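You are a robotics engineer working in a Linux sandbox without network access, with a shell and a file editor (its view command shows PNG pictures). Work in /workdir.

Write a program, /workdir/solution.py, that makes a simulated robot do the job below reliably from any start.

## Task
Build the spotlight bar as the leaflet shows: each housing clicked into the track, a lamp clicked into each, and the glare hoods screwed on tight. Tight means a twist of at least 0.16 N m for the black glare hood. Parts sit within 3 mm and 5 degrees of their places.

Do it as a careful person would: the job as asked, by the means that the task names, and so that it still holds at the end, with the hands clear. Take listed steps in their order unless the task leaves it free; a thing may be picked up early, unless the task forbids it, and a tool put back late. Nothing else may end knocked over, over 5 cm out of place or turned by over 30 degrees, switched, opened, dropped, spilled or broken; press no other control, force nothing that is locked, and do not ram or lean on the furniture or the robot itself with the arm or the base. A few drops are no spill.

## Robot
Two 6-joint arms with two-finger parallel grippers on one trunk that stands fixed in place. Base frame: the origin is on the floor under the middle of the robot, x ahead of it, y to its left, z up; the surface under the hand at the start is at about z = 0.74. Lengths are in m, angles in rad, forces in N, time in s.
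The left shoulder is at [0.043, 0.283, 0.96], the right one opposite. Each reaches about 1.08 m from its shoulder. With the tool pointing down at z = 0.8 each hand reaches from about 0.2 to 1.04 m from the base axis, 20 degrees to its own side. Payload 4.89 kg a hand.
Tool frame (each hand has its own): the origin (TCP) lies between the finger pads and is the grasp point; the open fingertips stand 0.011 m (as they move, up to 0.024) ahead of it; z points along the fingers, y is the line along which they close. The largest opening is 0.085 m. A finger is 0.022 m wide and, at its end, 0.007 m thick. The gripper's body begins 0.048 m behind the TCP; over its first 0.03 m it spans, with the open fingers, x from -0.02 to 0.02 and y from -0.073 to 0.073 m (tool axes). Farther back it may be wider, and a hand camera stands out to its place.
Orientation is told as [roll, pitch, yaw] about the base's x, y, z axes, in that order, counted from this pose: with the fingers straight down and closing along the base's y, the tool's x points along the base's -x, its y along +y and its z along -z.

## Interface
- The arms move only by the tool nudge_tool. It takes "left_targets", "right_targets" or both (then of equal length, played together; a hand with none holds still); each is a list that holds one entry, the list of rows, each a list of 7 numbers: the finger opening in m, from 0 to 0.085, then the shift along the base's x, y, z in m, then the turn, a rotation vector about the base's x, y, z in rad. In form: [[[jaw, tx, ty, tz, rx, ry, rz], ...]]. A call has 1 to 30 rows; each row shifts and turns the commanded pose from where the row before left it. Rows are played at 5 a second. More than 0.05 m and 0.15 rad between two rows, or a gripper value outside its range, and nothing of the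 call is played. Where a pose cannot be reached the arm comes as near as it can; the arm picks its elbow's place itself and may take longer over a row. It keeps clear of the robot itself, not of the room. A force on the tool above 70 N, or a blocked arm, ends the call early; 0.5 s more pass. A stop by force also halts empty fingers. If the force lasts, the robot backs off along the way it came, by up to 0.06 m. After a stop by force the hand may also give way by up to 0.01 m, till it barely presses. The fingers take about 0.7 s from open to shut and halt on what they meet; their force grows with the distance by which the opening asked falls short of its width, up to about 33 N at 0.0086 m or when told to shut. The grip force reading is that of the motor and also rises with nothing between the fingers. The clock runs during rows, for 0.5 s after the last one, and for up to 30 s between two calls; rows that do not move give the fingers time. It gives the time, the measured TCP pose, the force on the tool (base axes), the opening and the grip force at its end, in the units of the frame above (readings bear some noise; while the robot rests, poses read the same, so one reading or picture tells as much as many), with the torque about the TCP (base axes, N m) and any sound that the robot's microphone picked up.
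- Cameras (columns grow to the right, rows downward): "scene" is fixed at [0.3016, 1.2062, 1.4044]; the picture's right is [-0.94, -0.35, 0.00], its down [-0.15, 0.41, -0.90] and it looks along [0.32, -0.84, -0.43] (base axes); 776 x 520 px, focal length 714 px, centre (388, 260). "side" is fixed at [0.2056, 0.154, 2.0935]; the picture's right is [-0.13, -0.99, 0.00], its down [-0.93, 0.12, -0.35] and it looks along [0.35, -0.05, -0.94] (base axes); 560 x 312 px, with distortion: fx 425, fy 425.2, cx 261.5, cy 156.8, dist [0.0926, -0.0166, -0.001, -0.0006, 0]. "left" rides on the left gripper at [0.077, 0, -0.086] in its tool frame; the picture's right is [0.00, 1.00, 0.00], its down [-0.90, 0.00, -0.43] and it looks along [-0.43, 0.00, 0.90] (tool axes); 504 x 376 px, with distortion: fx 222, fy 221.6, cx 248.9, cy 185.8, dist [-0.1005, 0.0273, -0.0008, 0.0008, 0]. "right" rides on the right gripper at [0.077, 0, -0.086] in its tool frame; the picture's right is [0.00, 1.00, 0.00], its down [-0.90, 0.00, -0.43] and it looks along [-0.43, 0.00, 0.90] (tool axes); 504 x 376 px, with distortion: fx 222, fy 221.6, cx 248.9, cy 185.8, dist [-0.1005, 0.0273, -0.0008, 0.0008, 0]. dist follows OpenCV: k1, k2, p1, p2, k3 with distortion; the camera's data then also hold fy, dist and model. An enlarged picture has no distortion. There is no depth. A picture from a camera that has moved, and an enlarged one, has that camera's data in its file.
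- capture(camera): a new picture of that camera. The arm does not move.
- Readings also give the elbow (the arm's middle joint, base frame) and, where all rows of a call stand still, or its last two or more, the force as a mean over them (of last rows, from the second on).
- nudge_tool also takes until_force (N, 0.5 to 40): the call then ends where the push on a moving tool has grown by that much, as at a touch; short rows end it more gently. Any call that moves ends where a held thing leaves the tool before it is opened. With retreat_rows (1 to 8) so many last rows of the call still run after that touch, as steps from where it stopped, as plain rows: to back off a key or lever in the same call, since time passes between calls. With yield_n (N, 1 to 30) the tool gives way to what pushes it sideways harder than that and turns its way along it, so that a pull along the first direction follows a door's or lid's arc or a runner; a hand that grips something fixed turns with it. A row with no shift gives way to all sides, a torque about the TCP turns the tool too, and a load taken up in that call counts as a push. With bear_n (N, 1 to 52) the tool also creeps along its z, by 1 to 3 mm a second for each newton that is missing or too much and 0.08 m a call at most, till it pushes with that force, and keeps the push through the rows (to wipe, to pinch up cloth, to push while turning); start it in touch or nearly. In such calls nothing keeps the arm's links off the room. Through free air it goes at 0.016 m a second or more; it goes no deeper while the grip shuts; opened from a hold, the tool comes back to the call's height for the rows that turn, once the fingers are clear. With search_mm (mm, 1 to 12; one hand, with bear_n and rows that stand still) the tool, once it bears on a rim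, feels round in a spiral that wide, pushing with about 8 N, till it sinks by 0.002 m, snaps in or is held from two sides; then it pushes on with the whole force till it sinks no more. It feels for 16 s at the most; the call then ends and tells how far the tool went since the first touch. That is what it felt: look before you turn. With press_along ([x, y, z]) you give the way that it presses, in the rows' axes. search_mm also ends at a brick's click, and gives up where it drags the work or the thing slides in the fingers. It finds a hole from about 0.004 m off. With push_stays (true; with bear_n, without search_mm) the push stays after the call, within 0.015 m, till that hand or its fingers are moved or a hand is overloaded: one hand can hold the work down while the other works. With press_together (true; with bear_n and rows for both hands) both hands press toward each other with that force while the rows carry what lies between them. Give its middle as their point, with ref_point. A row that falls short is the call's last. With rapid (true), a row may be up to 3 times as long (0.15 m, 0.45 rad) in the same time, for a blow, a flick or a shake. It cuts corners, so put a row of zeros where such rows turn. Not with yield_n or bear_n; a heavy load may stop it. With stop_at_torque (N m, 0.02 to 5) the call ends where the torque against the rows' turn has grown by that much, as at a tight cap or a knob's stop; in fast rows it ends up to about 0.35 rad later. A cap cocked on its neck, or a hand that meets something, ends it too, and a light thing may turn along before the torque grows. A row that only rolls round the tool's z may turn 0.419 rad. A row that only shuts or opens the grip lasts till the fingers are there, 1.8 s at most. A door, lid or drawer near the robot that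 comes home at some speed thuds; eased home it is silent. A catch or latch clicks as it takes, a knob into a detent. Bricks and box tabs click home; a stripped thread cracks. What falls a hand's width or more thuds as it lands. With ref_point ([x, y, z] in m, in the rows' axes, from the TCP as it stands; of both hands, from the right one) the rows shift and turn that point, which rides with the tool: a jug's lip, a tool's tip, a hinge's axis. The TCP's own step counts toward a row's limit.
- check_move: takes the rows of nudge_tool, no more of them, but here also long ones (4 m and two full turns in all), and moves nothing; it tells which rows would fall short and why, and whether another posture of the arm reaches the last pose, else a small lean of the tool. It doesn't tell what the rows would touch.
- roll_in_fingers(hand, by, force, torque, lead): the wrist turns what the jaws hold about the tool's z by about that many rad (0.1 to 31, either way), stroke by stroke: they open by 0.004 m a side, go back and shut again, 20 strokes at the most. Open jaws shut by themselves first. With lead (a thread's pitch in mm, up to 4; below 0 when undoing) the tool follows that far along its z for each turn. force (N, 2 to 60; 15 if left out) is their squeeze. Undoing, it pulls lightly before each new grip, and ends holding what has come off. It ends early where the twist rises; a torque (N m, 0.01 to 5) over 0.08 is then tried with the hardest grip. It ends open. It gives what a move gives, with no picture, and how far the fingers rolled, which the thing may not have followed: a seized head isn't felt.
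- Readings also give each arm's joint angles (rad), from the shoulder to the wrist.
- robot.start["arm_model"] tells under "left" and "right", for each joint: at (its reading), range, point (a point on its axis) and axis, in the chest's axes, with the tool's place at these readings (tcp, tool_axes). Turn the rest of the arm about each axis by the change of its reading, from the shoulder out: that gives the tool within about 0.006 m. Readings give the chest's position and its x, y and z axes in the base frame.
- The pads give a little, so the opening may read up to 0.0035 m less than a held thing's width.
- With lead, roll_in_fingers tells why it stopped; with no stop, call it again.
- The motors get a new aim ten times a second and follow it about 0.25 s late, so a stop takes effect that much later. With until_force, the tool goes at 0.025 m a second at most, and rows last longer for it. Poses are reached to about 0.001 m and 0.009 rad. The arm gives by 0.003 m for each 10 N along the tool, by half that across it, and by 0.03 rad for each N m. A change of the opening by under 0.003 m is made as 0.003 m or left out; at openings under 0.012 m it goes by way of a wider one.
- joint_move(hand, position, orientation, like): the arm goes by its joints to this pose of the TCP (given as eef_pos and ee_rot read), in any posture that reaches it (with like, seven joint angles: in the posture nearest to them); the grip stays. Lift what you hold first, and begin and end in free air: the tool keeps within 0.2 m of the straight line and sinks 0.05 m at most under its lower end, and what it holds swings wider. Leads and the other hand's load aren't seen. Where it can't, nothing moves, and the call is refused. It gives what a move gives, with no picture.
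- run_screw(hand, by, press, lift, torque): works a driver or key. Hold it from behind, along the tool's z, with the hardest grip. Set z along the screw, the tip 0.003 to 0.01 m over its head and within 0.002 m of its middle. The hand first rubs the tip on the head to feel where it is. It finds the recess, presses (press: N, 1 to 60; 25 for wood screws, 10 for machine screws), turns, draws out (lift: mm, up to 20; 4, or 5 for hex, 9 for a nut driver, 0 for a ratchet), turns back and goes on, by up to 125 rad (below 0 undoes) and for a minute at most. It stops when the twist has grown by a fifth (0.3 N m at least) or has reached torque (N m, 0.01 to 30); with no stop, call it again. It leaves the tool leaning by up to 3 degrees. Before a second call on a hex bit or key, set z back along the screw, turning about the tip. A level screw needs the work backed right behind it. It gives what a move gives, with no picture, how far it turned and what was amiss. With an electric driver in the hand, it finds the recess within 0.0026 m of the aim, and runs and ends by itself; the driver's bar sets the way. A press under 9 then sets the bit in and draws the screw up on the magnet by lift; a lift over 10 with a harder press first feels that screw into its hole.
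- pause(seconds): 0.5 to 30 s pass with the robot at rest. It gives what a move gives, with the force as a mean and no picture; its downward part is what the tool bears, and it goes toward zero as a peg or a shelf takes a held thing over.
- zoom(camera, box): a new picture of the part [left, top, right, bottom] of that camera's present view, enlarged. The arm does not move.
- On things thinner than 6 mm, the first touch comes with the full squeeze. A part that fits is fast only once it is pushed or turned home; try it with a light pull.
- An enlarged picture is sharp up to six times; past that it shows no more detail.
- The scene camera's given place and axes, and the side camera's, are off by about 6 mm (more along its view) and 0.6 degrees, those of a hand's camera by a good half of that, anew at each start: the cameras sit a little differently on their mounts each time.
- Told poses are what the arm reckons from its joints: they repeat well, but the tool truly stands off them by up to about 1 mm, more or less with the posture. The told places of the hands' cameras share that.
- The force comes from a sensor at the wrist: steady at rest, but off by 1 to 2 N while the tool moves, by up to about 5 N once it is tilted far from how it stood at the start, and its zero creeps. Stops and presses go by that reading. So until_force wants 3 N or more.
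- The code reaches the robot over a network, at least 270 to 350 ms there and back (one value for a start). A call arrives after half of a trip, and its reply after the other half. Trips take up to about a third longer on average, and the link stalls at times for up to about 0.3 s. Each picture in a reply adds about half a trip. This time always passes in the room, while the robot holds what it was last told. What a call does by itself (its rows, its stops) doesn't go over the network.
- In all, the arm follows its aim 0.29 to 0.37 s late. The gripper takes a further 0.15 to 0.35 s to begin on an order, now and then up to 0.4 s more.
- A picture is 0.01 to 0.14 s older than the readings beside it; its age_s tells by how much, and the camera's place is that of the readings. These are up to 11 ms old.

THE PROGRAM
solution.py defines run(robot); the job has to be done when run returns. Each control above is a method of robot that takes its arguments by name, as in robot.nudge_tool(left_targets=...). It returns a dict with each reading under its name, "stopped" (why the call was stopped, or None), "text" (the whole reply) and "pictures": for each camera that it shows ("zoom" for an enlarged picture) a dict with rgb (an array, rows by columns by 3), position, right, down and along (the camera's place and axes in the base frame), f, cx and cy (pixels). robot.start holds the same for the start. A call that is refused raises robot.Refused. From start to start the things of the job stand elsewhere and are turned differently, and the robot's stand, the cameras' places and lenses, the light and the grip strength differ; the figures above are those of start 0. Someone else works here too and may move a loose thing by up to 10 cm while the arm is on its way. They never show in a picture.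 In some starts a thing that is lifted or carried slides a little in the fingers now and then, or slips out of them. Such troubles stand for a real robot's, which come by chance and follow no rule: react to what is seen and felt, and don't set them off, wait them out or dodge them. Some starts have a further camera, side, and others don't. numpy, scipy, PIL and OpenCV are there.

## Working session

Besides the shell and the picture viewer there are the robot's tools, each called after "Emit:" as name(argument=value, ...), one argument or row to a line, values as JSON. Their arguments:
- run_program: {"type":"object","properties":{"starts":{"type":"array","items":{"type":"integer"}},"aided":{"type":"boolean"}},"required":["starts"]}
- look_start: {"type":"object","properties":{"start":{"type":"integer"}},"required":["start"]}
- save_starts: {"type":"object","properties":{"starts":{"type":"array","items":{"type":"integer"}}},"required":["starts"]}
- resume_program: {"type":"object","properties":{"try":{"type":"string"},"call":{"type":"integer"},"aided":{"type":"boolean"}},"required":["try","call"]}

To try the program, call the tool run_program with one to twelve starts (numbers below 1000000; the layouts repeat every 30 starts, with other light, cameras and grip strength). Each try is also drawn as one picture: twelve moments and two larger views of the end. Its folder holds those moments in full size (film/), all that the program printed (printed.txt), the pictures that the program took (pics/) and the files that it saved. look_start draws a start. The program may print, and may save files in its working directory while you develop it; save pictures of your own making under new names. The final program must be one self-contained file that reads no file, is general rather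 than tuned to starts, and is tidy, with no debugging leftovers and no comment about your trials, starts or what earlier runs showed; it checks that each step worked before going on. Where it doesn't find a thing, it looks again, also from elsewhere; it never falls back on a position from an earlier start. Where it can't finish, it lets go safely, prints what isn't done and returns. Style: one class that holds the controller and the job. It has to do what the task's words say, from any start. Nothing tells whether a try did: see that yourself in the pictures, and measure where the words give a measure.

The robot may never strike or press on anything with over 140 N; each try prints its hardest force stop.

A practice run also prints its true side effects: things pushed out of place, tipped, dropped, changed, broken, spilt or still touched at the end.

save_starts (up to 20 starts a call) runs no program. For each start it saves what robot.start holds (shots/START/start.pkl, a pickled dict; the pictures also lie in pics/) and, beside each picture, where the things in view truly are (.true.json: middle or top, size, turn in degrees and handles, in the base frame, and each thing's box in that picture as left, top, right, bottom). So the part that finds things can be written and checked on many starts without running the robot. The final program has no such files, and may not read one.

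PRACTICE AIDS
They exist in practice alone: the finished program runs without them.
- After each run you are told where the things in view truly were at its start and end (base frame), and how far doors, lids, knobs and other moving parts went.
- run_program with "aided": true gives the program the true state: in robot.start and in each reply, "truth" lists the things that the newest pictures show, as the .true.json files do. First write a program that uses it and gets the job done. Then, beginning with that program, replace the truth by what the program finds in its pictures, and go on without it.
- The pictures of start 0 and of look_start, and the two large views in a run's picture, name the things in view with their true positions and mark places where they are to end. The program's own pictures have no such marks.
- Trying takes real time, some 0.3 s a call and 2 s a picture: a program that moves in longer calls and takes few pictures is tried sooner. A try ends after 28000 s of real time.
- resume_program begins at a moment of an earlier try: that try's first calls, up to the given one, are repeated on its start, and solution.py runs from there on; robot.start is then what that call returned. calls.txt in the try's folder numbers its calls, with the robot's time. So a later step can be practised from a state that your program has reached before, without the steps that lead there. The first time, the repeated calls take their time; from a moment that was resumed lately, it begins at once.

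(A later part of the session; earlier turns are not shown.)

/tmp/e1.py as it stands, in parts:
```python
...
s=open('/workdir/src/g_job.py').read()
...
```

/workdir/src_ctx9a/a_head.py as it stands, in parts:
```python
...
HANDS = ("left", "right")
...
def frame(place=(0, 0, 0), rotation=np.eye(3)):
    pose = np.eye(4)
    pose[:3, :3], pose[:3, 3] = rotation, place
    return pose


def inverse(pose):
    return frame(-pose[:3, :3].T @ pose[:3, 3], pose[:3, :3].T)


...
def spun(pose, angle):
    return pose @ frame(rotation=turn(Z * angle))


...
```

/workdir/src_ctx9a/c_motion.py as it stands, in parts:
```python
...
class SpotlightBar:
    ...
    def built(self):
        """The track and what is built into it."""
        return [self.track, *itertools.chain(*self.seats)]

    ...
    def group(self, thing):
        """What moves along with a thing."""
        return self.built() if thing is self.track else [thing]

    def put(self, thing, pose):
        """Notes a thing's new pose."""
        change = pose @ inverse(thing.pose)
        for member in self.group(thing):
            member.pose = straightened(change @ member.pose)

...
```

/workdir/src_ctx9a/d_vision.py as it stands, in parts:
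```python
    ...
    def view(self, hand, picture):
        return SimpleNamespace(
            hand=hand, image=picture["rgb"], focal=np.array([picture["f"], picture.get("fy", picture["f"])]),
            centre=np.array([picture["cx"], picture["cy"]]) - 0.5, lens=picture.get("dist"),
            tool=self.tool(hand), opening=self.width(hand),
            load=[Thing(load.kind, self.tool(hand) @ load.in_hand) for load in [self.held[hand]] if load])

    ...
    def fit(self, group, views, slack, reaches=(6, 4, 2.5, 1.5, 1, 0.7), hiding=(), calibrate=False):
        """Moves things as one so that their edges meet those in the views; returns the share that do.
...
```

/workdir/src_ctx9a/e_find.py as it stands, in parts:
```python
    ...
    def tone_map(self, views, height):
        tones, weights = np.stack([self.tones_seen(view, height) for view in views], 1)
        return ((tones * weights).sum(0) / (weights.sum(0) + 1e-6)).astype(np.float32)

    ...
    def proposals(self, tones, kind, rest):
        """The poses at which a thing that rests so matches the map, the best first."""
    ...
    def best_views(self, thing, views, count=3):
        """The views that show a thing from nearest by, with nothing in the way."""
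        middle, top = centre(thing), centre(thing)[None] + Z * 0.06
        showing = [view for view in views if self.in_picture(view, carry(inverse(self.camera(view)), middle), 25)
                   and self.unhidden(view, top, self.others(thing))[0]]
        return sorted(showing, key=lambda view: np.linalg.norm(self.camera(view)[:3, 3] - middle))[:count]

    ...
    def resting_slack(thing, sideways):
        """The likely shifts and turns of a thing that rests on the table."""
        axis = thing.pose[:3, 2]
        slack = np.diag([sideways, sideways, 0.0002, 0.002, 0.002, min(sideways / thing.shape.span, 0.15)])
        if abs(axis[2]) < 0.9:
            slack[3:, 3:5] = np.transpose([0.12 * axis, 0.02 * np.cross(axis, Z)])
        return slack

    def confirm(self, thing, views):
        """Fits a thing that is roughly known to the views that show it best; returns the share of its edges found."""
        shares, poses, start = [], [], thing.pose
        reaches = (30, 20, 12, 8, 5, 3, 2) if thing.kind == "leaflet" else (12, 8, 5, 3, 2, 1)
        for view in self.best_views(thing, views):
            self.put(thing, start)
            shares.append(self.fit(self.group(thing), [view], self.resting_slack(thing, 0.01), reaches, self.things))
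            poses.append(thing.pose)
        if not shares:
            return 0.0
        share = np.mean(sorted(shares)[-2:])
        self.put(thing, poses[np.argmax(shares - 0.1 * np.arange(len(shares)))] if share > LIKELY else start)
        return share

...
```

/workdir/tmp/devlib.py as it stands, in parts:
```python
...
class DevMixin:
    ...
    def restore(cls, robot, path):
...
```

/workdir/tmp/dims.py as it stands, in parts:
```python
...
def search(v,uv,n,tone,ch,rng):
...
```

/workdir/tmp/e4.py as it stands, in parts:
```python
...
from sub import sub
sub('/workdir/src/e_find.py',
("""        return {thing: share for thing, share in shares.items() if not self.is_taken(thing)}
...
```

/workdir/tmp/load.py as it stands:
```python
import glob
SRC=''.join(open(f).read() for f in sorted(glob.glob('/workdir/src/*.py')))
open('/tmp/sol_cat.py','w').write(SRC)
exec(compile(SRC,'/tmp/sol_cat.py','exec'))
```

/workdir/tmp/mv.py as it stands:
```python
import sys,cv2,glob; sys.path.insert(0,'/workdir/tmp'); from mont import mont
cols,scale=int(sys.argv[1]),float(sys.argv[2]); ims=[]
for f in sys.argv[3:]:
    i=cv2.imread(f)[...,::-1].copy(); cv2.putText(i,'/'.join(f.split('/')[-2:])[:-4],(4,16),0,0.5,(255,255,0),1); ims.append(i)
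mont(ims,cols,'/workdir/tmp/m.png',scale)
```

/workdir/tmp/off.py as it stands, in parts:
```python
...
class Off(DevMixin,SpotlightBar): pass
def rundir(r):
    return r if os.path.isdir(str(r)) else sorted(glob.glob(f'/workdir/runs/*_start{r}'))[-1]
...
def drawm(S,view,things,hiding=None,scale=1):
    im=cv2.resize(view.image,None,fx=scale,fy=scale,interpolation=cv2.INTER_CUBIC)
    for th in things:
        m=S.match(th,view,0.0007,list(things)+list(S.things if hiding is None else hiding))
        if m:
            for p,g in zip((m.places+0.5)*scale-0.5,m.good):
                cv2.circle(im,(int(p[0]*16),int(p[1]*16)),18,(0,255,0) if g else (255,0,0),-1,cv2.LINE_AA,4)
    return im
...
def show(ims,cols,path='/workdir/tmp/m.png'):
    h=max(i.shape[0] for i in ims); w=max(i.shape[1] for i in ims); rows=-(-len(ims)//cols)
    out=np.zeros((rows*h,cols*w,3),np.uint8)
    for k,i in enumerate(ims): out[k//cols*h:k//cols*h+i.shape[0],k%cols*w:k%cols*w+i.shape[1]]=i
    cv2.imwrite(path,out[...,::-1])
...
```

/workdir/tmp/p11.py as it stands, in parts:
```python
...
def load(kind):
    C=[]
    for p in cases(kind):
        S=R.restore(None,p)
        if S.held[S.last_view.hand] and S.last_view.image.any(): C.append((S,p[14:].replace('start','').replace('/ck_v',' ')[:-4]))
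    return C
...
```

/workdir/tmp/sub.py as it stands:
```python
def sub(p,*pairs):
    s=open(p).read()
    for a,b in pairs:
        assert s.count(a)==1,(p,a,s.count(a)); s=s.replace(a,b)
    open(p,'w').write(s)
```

```bash
cd /workdir && cat > tmp/cl.py <<'EOF'
# replay of a clean run's pictures: tool poses rebuilt from the told camera poses
exec(open('/workdir/tmp/off.py').read())
def fresh(n):
    st=pickle.load(open(f'/workdir/shots/{n}/start.pkl','rb'))
    return Off(SimpleNamespace(start=st,n=0))
def pics(S,r,lo,hi):
    out=[]
    for f in sorted(glob.glob(rundir(r)+'/pics/*.png'),key=lambda f:int(os.path.basename(f).split('_')[0])):
        n,hand=os.path.basename(f)[:-4].split('_')
        if lo<=int(n)<=hi and hand in HANDS:
            p=json.load(open(f[:-3]+'json')); p['rgb']=cv2.imread(f)[...,::-1].copy()
            v=S.view(hand,p); R=Rotation.from_matrix(np.transpose([p['right'],p['down'],p['along']])).as_matrix()
            v.tool=frame(p['position'],R)@inverse(S.mount[hand]); v.name=int(n); out.append(v)
    return out
EOF
cat > tmp/q1.py <<'EOF'
exec(open('/workdir/tmp/cl.py').read())
S=fresh(741)
for lo,hi in ((1,23),(1,76)):
    views=pics(S,741,lo,hi)
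    tm=S.tone_map(views,0.022)
    rest=S.track.shape.rests[0][0]
    for pose in S.proposals(tm,'track',rest)[:3]:
        S.track.pose=pose; out=[]
        for v in S.best_views(S.track,views,5):
            S.track.pose=pose
            out.append((v.name,round(S.fit([S.track],[v],S.resting_slack(S.track,0.01),(12,8,5,3,2,1),S.things),2),np.round(S.track.pose[:3,3],4).tolist()))
        print(np.round(pose[:3,3],3),out)
pose=S.proposals(tm,'track',rest)[0]; ims=[]; S.track.pose=pose
for v in S.best_views(S.track,views,4):
    S.track.pose=pose; S.fit([S.track],[v],S.resting_slack(S.track,0.01),(12,8,5,3,2,1),S.things)
    ims.append(drawm(S,v,[S.track],scale=1.6))
show(ims,2)
EOF
python3 tmp/q1.py
```

```text
[0.72  0.102 0.74 ] [(9, np.float64(0.66), [0.7246, 0.1043, 0.7396]), (20, np.float64(0.96), [0.7161, 0.1001, 0.7396]), (11, np.float64(0.53), [0.7226, 0.1069, 0.7398]), (6, np.float64(0.42), [0.7197, 0.1042, 0.7398]), (4, np.float64(0.52), [0.7167, 0.1061, 0.7399])]
[ 0.702 -0.018  0.74 ] [(20, np.float64(0.6), [0.6998, -0.0239, 0.7399]), (9, np.float64(0.49), [0.7084, -0.0174, 0.7399]), (18, np.float64(0.46), [0.6988, -0.025, 0.7399]), (6, np.float64(0.35), [0.7036, -0.0194, 0.7399]), (23, np.float64(0.49), [0.7003, -0.0253, 0.7399])]
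[0.741 0.228 0.74 ] [(9, np.float64(0.44), [0.7409, 0.227, 0.7399]), (11, np.float64(0.33), [0.7395, 0.2332, 0.7399]), (6, np.float64(0.41), [0.735, 0.2261, 0.7399]), (20, np.float64(0.71), [0.7322, 0.2231, 0.7399]), (18, np.float64(0.44), [0.7303, 0.2215, 0.74])]
[0.72  0.105 0.74 ] [(35, np.float64(0.61), [0.7232, 0.1032, 0.7396]), (40, np.float64(0.69), [0.7248, 0.11, 0.7396]), (9, np.float64(0.68), [0.7248, 0.1064, 0.7396]), (62, np.float64(0.95), [0.7151, 0.0998, 0.7396]), (37, np.float64(0.6), [0.7222, 0.1082, 0.7396])]
[ 0.702 -0.018  0.74 ] [(62, np.float64(0.6), [0.6989, -0.024, 0.7399]), (35, np.float64(0.45), [0.7065, -0.0201, 0.7399]), (20, np.float64(0.6), [0.6998, -0.0239, 0.7399]), (9, np.float64(0.49), [0.7084, -0.0174, 0.7399]), (67, np.float64(0.55), [0.7002, -0.0245, 0.7399])]
[0.741 0.228 0.74 ] [(40, np.float64(0.46), [0.741, 0.2316, 0.7398]), (37, np.float64(0.39), [0.7387, 0.2305, 0.7399]), (9, np.float64(0.44), [0.7409, 0.227, 0.7399]), (35, np.float64(0.43), [0.7395, 0.2249, 0.7398]), (11, np.float64(0.33), [0.7395, 0.2332, 0.7399])]
```

View /workdir/tmp/m.png

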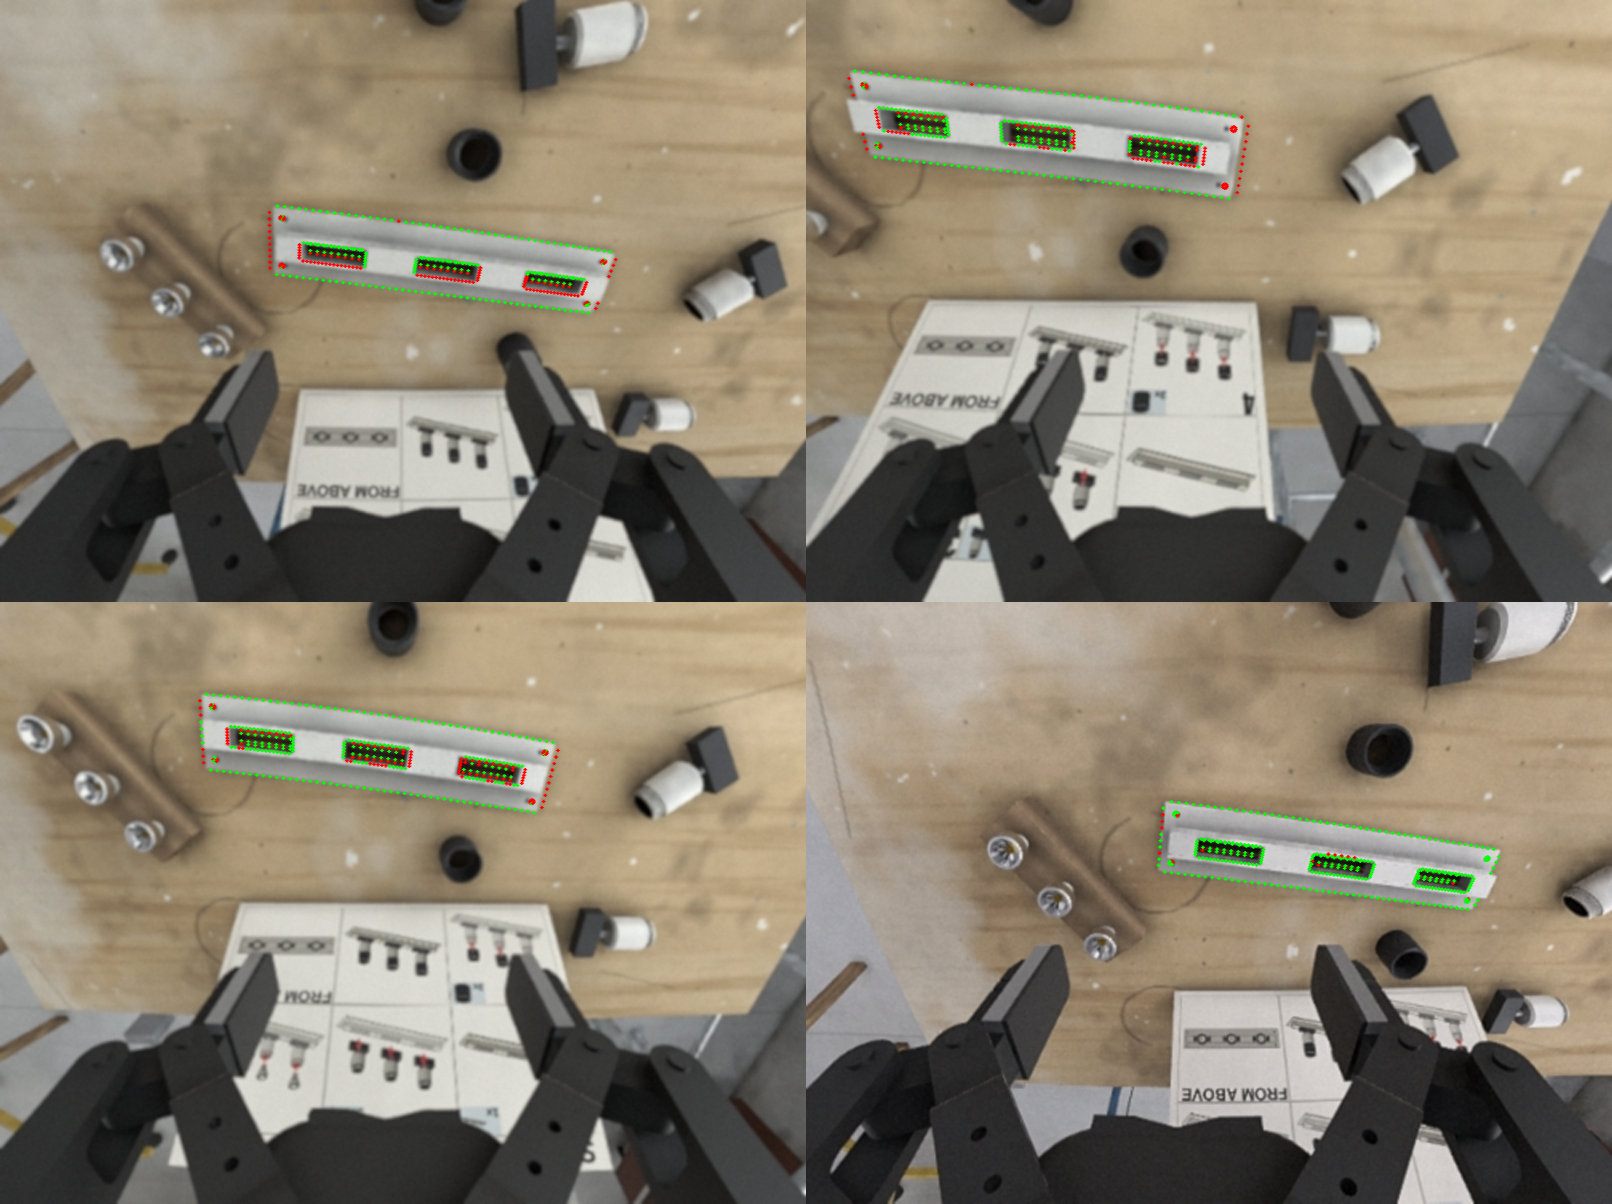

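```bash
cd /workdir && cat > tmp/q2.py <<'EOF'
exec(open('/workdir/tmp/cl.py').read())
class N(Off):
    loosely=False
    def fit(s,group,views,slack,reaches,hiding=()):
        hand=views[0].hand; m=s.mount[hand]
        r=super().fit(group,views,slack,reaches,hiding,calibrate=s.loosely); s.d=inverse(m)@s.mount[hand]; s.mount[hand]=m; return r
def test(name,S,views):
    S.things=[S.track]; S.seats=[[],[],[]]
    P=S.proposals(S.tone_map(views,0.022),'track',S.track.shape.rests[0][0])[:4]; out=[]
    for S.loosely in (False,True):
        o=[]
        for p in P:
            S.track.pose=p; o.append(round(float(S.confirm(S.track,views)),2))
        out.append(o)
    print(name,*out,flush=True)
k,n=int(sys.argv[1]),int(sys.argv[2])
if k==0:
    S=fresh(741); S.__class__=N; test('741a',S,pics(S,741,1,23)); test('741b',S,pics(S,741,1,76))
ds=[d for d in sorted(glob.glob('/workdir/runs/0[23]*_start*')) if glob.glob(d+'/ck_s*.pkl') and d[14:17]>='027']
for d in ds[k::n]:
    f=min(glob.glob(d+'/ck_s*.pkl'),key=lambda f:int(re.search(r'ck_s(\d+)',f).group(1)))
    S=N.restore(None,f)
    if S.calibrated: continue
    test(d[14:],S,S.views)
EOF
nproc; for k in 0 1 2 3; do OMP_NUM_THREADS=1 python3 tmp/q2.py $k 4 > tmp/q2_$k.txt 2>&1 & done; wait; cat tmp/q2_?.txt | sort -k2
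```

```text
2
028_start435 [0.65, 0.59, 0.42] [0.84, 0.7, 0.5]
741b [0.68, 0.6, 0.45] [0.89, 0.6, 0.52]
028_start442 [0.72, 0.55, 0.56] [0.93, 0.63, 0.63]
030_start504 [0.74, 0.43, 0.46, 0.32] [0.86, 0.48, 0.55, 0.33]
033_start604 [0.78, 0.53, 0.52, 0.29] [0.96, 0.58, 0.59, 0.3]
034_start716 [0.78, 0.54, 0.55, 0.31] [0.85, 0.54, 0.57, 0.31]
029_start453 [0.79, 0.44, 0.69, 0.0] [0.81, 0.44, 0.71, 0.0]
028_start439 [0.79, 0.53, 0.52, 0.28] [0.97, 0.59, 0.6, 0.35]
027_start427 [0.8, 0.48, 0.5, 0.34] [0.8, 0.5, 0.5, 0.36]
030_start506 [0.8, 0.52, 0.53, 0.16] [0.83, 0.52, 0.55, 0.2]
031_start513 [0.8, 0.74, 0.47, 0.0] [0.83, 0.76, 0.47, 0.0]
028_start437 [0.8, 0.78, 0.51, 0.0] [0.87, 0.79, 0.52, 0.0]
741a [0.81, 0.54, 0.43] [0.91, 0.56, 0.56]
027_start426 [0.81, 0.56, 0.57] [0.9, 0.57, 0.6]
031_start539 [0.82, 0.52, 0.54, 0.29] [0.94, 0.56, 0.59, 0.3]
027_start423 [0.82, 0.52, 0.81, 0.0] [0.87, 0.52, 0.81, 0.0]
030_start486 [0.82, 0.53, 0.56] [0.89, 0.54, 0.58]
030_start495 [0.82, 0.69, 0.47, 0.0] [0.82, 0.69, 0.47, 0.0]
030_start497 [0.82, 0.75, 0.5, 0.0] [0.87, 0.76, 0.5, 0.0]
029_start444 [0.83, 0.5, 0.53, 0.36] [0.86, 0.52, 0.57, 0.37]
027_start422 [0.83, 0.51, 0.53, 0.25] [0.83, 0.5, 0.54, 0.25]
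031_start512 [0.83, 0.53, 0.54, 0.32] [0.87, 0.53, 0.55, 0.34]
029_start452 [0.83, 0.54, 0.54, 0.35] [0.88, 0.55, 0.55, 0.35]
028_start443 [0.83, 0.55, 0.51, 0.19] [0.86, 0.55, 0.52, 0.23]
030_start508 [0.84, 0.47, 0.55, 0.31] [0.92, 0.55, 0.57, 0.33]
028_start433 [0.84, 0.54, 0.6, 0.19] [0.9, 0.55, 0.61, 0.18]
029_start446 [0.84, 0.56, 0.58, 0.19] [0.9, 0.56, 0.59, 0.19]
028_start432 [0.85, 0.57, 0.57] [0.89, 0.57, 0.56]
033_start610 [0.85, 0.62, 0.53, 0.16] [0.93, 0.64, 0.55, 0.16]
027_start428 [0.86, 0.53, 0.53, 0.12] [0.91, 0.55, 0.58, 0.11]
031_start529 [0.86, 0.56, 0.57, 0.33] [0.93, 0.58, 0.59, 0.33]
027_start431 [0.87, 0.54, 0.5, 0.34] [0.87, 0.62, 0.5, 0.36]
029_start450 [0.87, 0.54, 0.52, 0.11] [0.9, 0.54, 0.53, 0.11]
034_start790 [0.87, 0.54, 0.64] [0.94, 0.54, 0.64]
030_start492 [0.87, 0.56, 0.56] [0.89, 0.56, 0.56]
031_start534 [0.88, 0.48, 0.58, 0.32] [0.92, 0.52, 0.61, 0.34]
029_start449 [0.88, 0.56, 0.61, 0.28] [0.97, 0.58, 0.61, 0.3]
029_start454 [0.88, 0.56, 0.63, 0.27] [0.95, 0.57, 0.62, 0.28]
027_start430 [0.88, 0.66, 0.54] [0.93, 0.66, 0.56]
030_start488 [0.89, 0.54, 0.57] [0.91, 0.55, 0.59]
029_start445 [0.89, 0.59, 0.57, 0.35] [0.9, 0.59, 0.57, 0.38]
034_start730 [0.89, 0.61, 0.53] [0.91, 0.63, 0.54]
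027_start429 [0.9, 0.6, 0.57, 0.33] [0.92, 0.61, 0.57, 0.35]
034_start706 [0.9, 0.61, 0.56, 0.31] [0.92, 0.61, 0.58, 0.32]
030_start490 [0.9, 0.63, 0.56, 0.22] [0.94, 0.65, 0.57, 0.2]
034_start703 [0.91, 0.55, 0.55, 0.19] [0.93, 0.56, 0.61, 0.19]
029_start448 [0.91, 0.58, 0.57, 0.34] [0.92, 0.58, 0.57, 0.35]
034_start700 [0.91, 0.59, 0.52] [0.92, 0.63, 0.54]
031_start520 [0.91, 0.65, 0.56] [0.95, 0.65, 0.56]
028_start440 [0.92, 0.56, 0.58, 0.29] [0.92, 0.56, 0.58, 0.29]
031_start514 [0.92, 0.58, 0.59, 0.29] [0.97, 0.59, 0.62, 0.29]
029_start455 [0.92, 0.61, 0.58] [0.94, 0.61, 0.58]
027_start424 [0.93, 0.56, 0.62, 0.29] [0.98, 0.59, 0.62, 0.3]
029_start451 [0.93, 0.58, 0.57, 0.32] [0.96, 0.57, 0.61, 0.33]
027_start425 [0.93, 0.59, 0.58, 0.18] [0.94, 0.59, 0.58, 0.18]
030_start502 [0.93, 0.61, 0.63, 0.38] [0.93, 0.63, 0.64, 0.38]
031_start518 [0.94, 0.58, 0.59] [0.95, 0.58, 0.6]
028_start441 [0.94, 0.58, 0.61] [0.95, 0.58, 0.61]
030_start500 [0.94, 0.59, 0.57, 0.35] [0.95, 0.58, 0.58, 0.36]
028_start438 [0.94, 0.6, 0.58, 0.26] [0.94, 0.6, 0.58, 0.28]
034_start760 [0.94, 0.64, 0.55, 0.17] [0.93, 0.65, 0.55, 0.15]
033_start670 [0.95, 0.54, 0.62] [0.96, 0.55, 0.65]
034_start709 [0.95, 0.58, 0.64, 0.32] [0.95, 0.57, 0.64, 0.34]
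029_start447 [0.95, 0.6, 0.56] [0.96, 0.61, 0.56]
033_start640 [0.95, 0.61, 0.55, 0.16] [0.96, 0.64, 0.56, 0.19]
027_start420 [0.96, 0.58, 0.6, 0.13] [0.96, 0.58, 0.59, 0.12]
027_start421 [0.96, 0.59, 0.59, 0.3] [0.98, 0.6, 0.64, 0.3]
028_start436 [0.97, 0.61, 0.6, 0.29] [0.97, 0.61, 0.61, 0.29]
028_start434 [0.98, 0.6, 0.57, 0.34] [0.99, 0.6, 0.58, 0.34]
030_start499 [0.99, 0.61, 0.63, 0.34] [0.99, 0.61, 0.63, 0.34]
```

```bash
cd /workdir && python3 - <<'EOF'
import sys; sys.path.insert(0,'tmp')
from sub import sub
sub('src/e_find.py',
('''        """Fits a thing that is roughly known to the views that show it best; returns the share of its edges found."""
        shares, poses, start = [], [], thing.pose
''','''        """Fits a thing that is roughly known to the views that show it best; returns the share of its edges found.
        A camera that isn't calibrated yet is allowed to sit a little off in each view."""
        shares, poses, start, mounts = [], [], thing.pose, dict(self.mount)
'''),
('''            shares.append(self.fit(self.group(thing), [view], self.resting_slack(thing, 0.01), reaches, self.things))
            poses.append(thing.pose)
''','''            shares.append(self.fit(self.group(thing), [view], self.resting_slack(thing, 0.01), reaches, self.things,
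                                   calibrate=view.hand not in self.calibrated))
            poses.append(thing.pose)
            self.mount.update(mounts)
'''))
EOF
cat > tmp/q3.py <<'EOF'
exec(open('/workdir/tmp/cl.py').read())
def test(name,S,views):
    true=S.track.pose; known=S.bar_known
    if not known: S.things=[S.track]
    P=S.proposals(S.tone_map(views,0.022),'track',S.track.shape.rests[0][0])[:5]; o=[]
    for p in P:
        S.put(S.track,spun(p,np.pi*(p[:3,0]@true[:3,0]<0))); c=S.confirm(S.track,views); p=S.track.pose; sh=[]
        for v in S.best_views(S.track,views,8):
            m=dict(S.mount); S.put(S.track,p)
            sh.append(S.fit(S.built(),[v],S.resting_slack(S.track,0.01),(12,8,5,3,2,1),S.things,calibrate=v.hand not in S.calibrated)); S.mount.update(m)
        o.append(f"{'*' if known and np.linalg.norm(p[:3,3]-true[:3,3])<0.02 else ''}{c:.2f}/{np.mean(sh[:5] or [0]):.2f}/{np.mean(sh or [0]):.2f}({len(sh)})")
    print(name,len(views),len(S.built())-1,*o,flush=True)
k,n=int(sys.argv[1]),int(sys.argv[2]); fs=[]
for d in sorted(glob.glob('/workdir/runs/0[23]*_start*')):
    L=sorted(glob.glob(d+'/ck_s*.pkl'),key=lambda f:int(re.search(r'ck_s(\d+)',f).group(1)))
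    if L and d[14:17]>='027':
        if int(d.split('start')[1])%30 in (3,15,17,7,2): fs.append(L[0])
        if len(L)>3 and d[14:17] in('030','034'): fs.append(L[-1])
for f in fs[k::n]:
    S=Off.restore(None,f); test(f[14:-4],S,S.views)
EOF
for k in 0 1; do OMP_NUM_THREADS=1 python3 tmp/q3.py $k 2 > tmp/q3_$k.txt 2>&1 & done; wait; cat tmp/q3_?.txt | sort -k3,3n
```

```text
027_start422/ck_s18 8 0 0.83/0.80/0.81(6) 0.50/0.55/0.55(5) 0.54/0.55/0.55(5) 0.25/0.29/0.29(5)
027_start423/ck_s18 8 0 0.87/0.85/0.85(3) 0.52/0.54/0.55(6) 0.81/0.77/0.77(3) 0.00/0.00/0.00(0)
027_start427/ck_s18 8 0 0.80/0.79/0.80(6) 0.50/0.49/0.49(3) 0.50/0.54/0.54(5) 0.36/0.36/0.36(3) 0.18/0.17/0.16(6)
028_start435/ck_s18 8 0 0.84/0.77/0.77(3) 0.70/0.65/0.65(3) 0.50/0.50/0.52(6)
028_start437/ck_s18 8 0 0.87/0.84/0.84(3) 0.79/0.75/0.75(3) 0.52/0.53/0.56(6) 0.00/0.00/0.00(0)
029_start452/ck_s18 8 0 0.88/0.84/0.85(6) 0.55/0.57/0.57(5) 0.55/0.57/0.57(5) 0.35/0.35/0.35(5)
029_start453/ck_s18 8 0 0.81/0.79/0.79(3) 0.44/0.47/0.50(6) 0.71/0.70/0.70(3) 0.00/0.00/0.00(0)
030_start495/ck_s18 8 0 0.82/0.78/0.78(3) 0.69/0.66/0.66(3) 0.47/0.50/0.51(6) 0.00/0.00/0.00(0)
030_start497/ck_s18 8 0 0.87/0.83/0.83(3) 0.76/0.73/0.73(3) 0.50/0.53/0.55(6) 0.00/0.00/0.00(0)
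031_start512/ck_s18 8 0 0.87/0.85/0.86(6) 0.53/0.58/0.58(5) 0.55/0.56/0.56(5) 0.34/0.33/0.33(5)
031_start513/ck_s18 8 0 0.83/0.81/0.81(3) 0.76/0.75/0.75(3) 0.47/0.49/0.52(6) 0.00/0.00/0.00(0)
030_start506/ck_s248 22 2 *0.82/0.81/0.79(8) 0.48/0.46/0.46(8) 0.40/0.40/0.40(8)
034_start700/ck_s120 8 2 *0.90/0.86/0.86(4) 0.30/0.26/0.26(4) 0.33/0.36/0.36(4) 0.00/0.00/0.00(0)
034_start706/ck_s191 8 2 *0.97/0.85/0.85(5) 0.43/0.45/0.45(4) 0.23/0.20/0.20(4) 0.45/0.41/0.45(6)
030_start500/ck_s479 22 5 *0.92/0.86/0.85(8) 0.52/0.47/0.48(8) 0.50/0.47/0.52(8)
030_start490/ck_s223 8 6 *0.82/0.81/0.81(4) 0.57/0.57/0.57(4)
030_start492/ck_s277 8 6 *0.72/0.70/0.70(5) 0.55/0.51/0.51(5) 0.51/0.53/0.53(4)
030_start495/ck_s259 8 6 *0.76/0.70/0.70(3) 0.45/0.48/0.52(6) 0.67/0.59/0.59(3) 0.00/0.00/0.00(0)
030_start497/ck_s256 8 6 *0.84/0.81/0.81(3) 0.77/0.73/0.73(3) 0.54/0.54/0.58(6)
030_start502/ck_s246 8 6 *0.73/0.77/0.78(6) 0.58/0.57/0.57(5) 0.61/0.58/0.58(3) 0.14/0.14/0.14(1)
030_start504/ck_s227 8 6 *0.82/0.81/0.82(7) 0.55/0.53/0.53(3)
030_start508/ck_s250 8 6 *0.86/0.84/0.84(7) 0.55/0.57/0.57(6) 0.59/0.53/0.57(6)
030_start488/ck_s275 8 7 *0.86/0.83/0.84(7) 0.46/0.44/0.47(7)
030_start499/ck_s271 8 7 *0.74/0.74/0.76(6) 0.53/0.50/0.52(6) 0.43/0.42/0.42(6)
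030_start486/ck_s538 22 8 *0.90/0.90/0.89(8) 0.48/0.46/0.51(8) 0.51/0.53/0.55(8)
```

```bash
cd /workdir && grep -h calibrate runs/0[23]*/log.txt | awk '{print $4}' | sort | uniq -c; echo bar shares; grep -h "\] bar" runs/02[7-9]*/log.txt runs/03*/log.txt | awk '{print $NF}' | sort -n | awk '{a[NR]=$1} END{print NR, a[1],a[2],a[3],a[5],a[10],a[int(NR/100)],a[int(NR/10)],a[int(NR/2)]}'; echo load shares;  grep -h "\] load" runs/02[7-9]*/log.txt runs/03*/log.txt | python3 -c "
import sys,re,collections
import numpy as np
D=collections.defaultdict(list)
for l in sys.stdin:
    k=l.split()[2]; sh=eval(l[l.rindex('['):]); D[k].append(max(sh))
for k,v in D.items(): print(k,len(v),sorted(v)[:12],np.median(v))
"; echo sight; grep -h "\] sight" runs/02[7-9]*/log.txt runs/03*/log.txt | python3 -c "
import sys,re,collections
import numpy as np
D=collections.defaultdict(list)
for l in sys.stdin:
    k=l.split()[2]; sh=eval(re.search(r'sight \w+ (\[.*?\])',l).group(1)); D[k].append(max(sh or [0]))
for k,v in D.items(): print(k,len(v),sorted(v)[:30],np.median(v))
"
```

```text
    216 True
bar shares
1413 0.67 0.68 0.7 0.72 0.73 0.75 0.83 0.9
load shares
housing 207 [0.84, 0.89, 0.9, 0.9, 0.92, 0.92, 0.92, 0.92, 0.92, 0.92, 0.92, 0.92] 0.99
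lamp 200 [0.84, 0.87, 0.88, 0.9, 0.9, 0.9, 0.9, 0.9, 0.9, 0.91, 0.91, 0.91] 0.96
hood 197 [0.75, 0.77, 0.77, 0.77, 0.79, 0.79, 0.8, 0.8, 0.81, 0.81, 0.81, 0.82] 0.92
sight
housing 583 [0.12, 0.16, 0.41, 0.63, 0.63, 0.69, 0.69, 0.73, 0.74, 0.74, 0.78, 0.78, 0.78, 0.78, 0.78, 0.8, 0.8, 0.8, 0.8, 0.8, 0.81, 0.81, 0.81, 0.82, 0.82, 0.83, 0.84, 0.84, 0.84, 0.84] 0.98
hood 571 [0.01, 0.06, 0.1, 0.13, 0.14, 0.14, 0.18, 0.73, 0.74, 0.79, 0.81, 0.81, 0.82, 0.83, 0.85, 0.86, 0.86, 0.87, 0.87, 0.87, 0.87, 0.88, 0.88, 0.89, 0.89, 0.89, 0.89, 0.89, 0.89, 0.9] 0.98
lamp 532 [0.35, 0.79, 0.79, 0.79, 0.79, 0.81, 0.81, 0.82, 0.82, 0.82, 0.82, 0.83, 0.83, 0.84, 0.84, 0.84, 0.84, 0.84, 0.84, 0.85, 0.85, 0.85, 0.85, 0.86, 0.86, 0.86, 0.86, 0.86, 0.86, 0.86] 0.95
```

View /workdir/runs/035_start738/film.png

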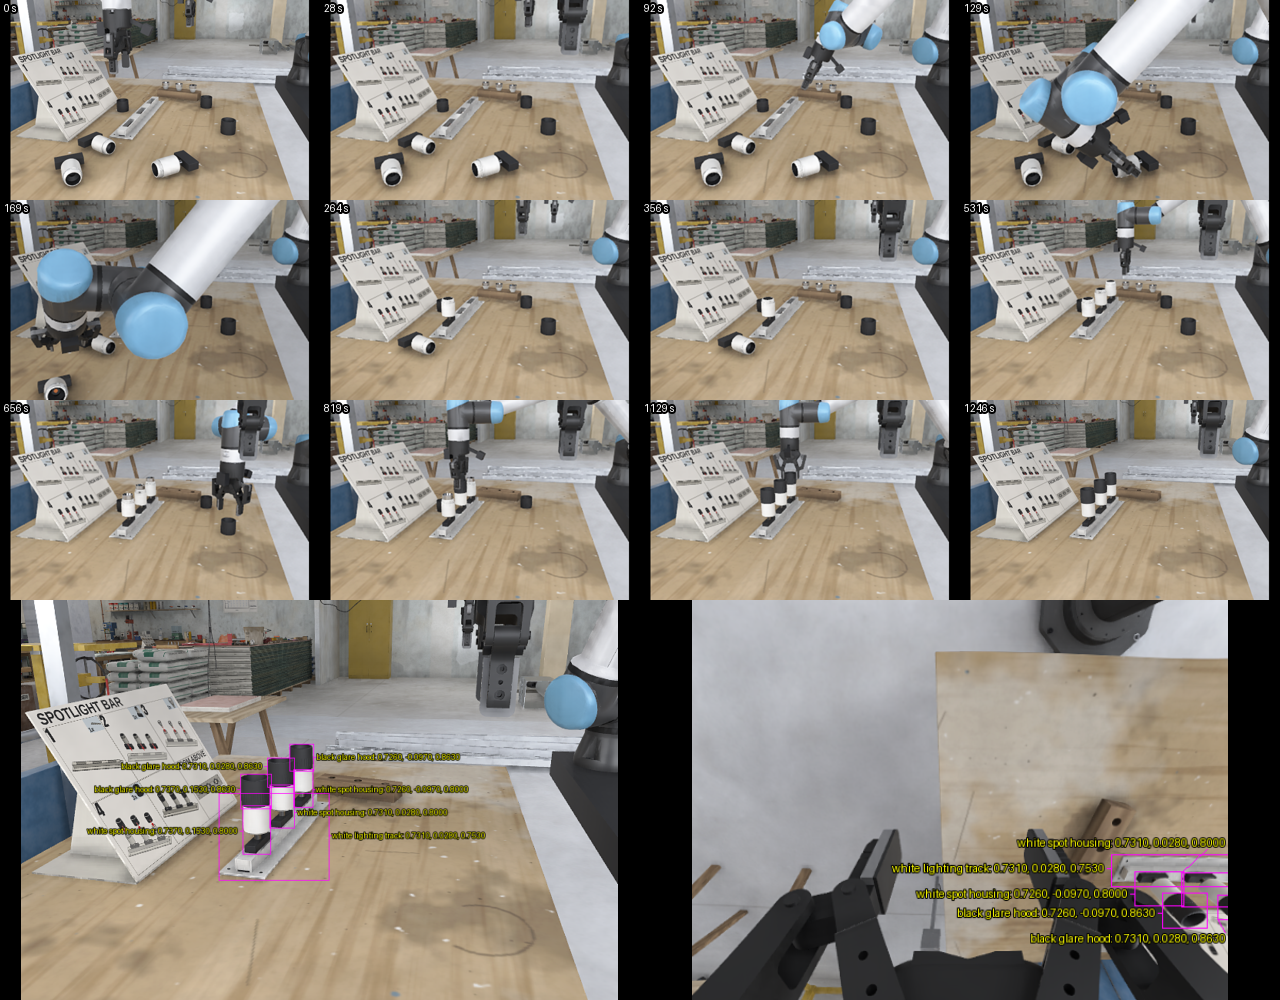

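```bash
cd /workdir && sed -n 36,80p runs/035_start738/calls.txt | tr '\n' ';'; echo; ls runs/035_start738/pics | grep png | sed -n 20,44p | tr '\n' ' '; ls runs/035_start738/film; cd runs/035_start738/pics; python3 /workdir/tmp/mv.py 4 0.75 $(ls *.png | sed -n 22,37p | sed 's#^#/workdir/runs/035_start738/pics/#')
```

```text
36 105.5 s nudge_tool;37 105.9 s capture;38 112.6 s nudge_tool;39 113.0 s capture;40 122.5 s nudge_tool;41 122.9 s capture;42 125.4 s nudge_tool;43 129.4 s nudge_tool;44 130.9 s nudge_tool;45 133.1 s nudge_tool;46 137.8 s nudge_tool;47 138.2 s zoom;48 138.7 s capture;49 139.4 s zoom;50 143.6 s nudge_tool;51 146.3 s nudge_tool;52 148.7 s nudge_tool;53 151.1 s nudge_tool;54 153.3 s nudge_tool;55 160.5 s nudge_tool;56 160.9 s capture;57 163.4 s nudge_tool;58 167.2 s nudge_tool;59 169.4 s nudge_tool;60 175.5 s nudge_tool;61 175.8 s capture;62 179.0 s nudge_tool;63 179.4 s capture;64 182.5 s nudge_tool;65 182.9 s capture;66 186.1 s nudge_tool;67 186.5 s capture;68 190.5 s nudge_tool;69 193.0 s nudge_tool;70 193.4 s capture;71 196.6 s nudge_tool;72 197.0 s capture;73 200.3 s nudge_tool;74 200.7 s capture;75 203.9 s nudge_tool;76 204.3 s capture;77 236.6 s nudge_tool;78 242.6 s nudge_tool;79 243.0 s capture;80 245.4 s nudge_tool;
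046_left.png 048_left.png 051_left.png 054_left.png 062_zoom.png 063_left.png 064_zoom.png 073_left.png 079_left.png 082_left.png 084_left.png 086_left.png 090_right.png 092_right.png 094_right.png 097_right.png 101_left.png 109_left.png 112_left.png 114_left.png 116_left.png 120_right.png 122_right.png 124_right.png 126_right.png 00_0s.png
01_28s.png
02_92s.png
03_129s.png
04_169s.png
05_264s.png
06_356s.png
07_531s.png
08_656s.png
09_819s.png
10_1129s.png
11_1246s.png
```

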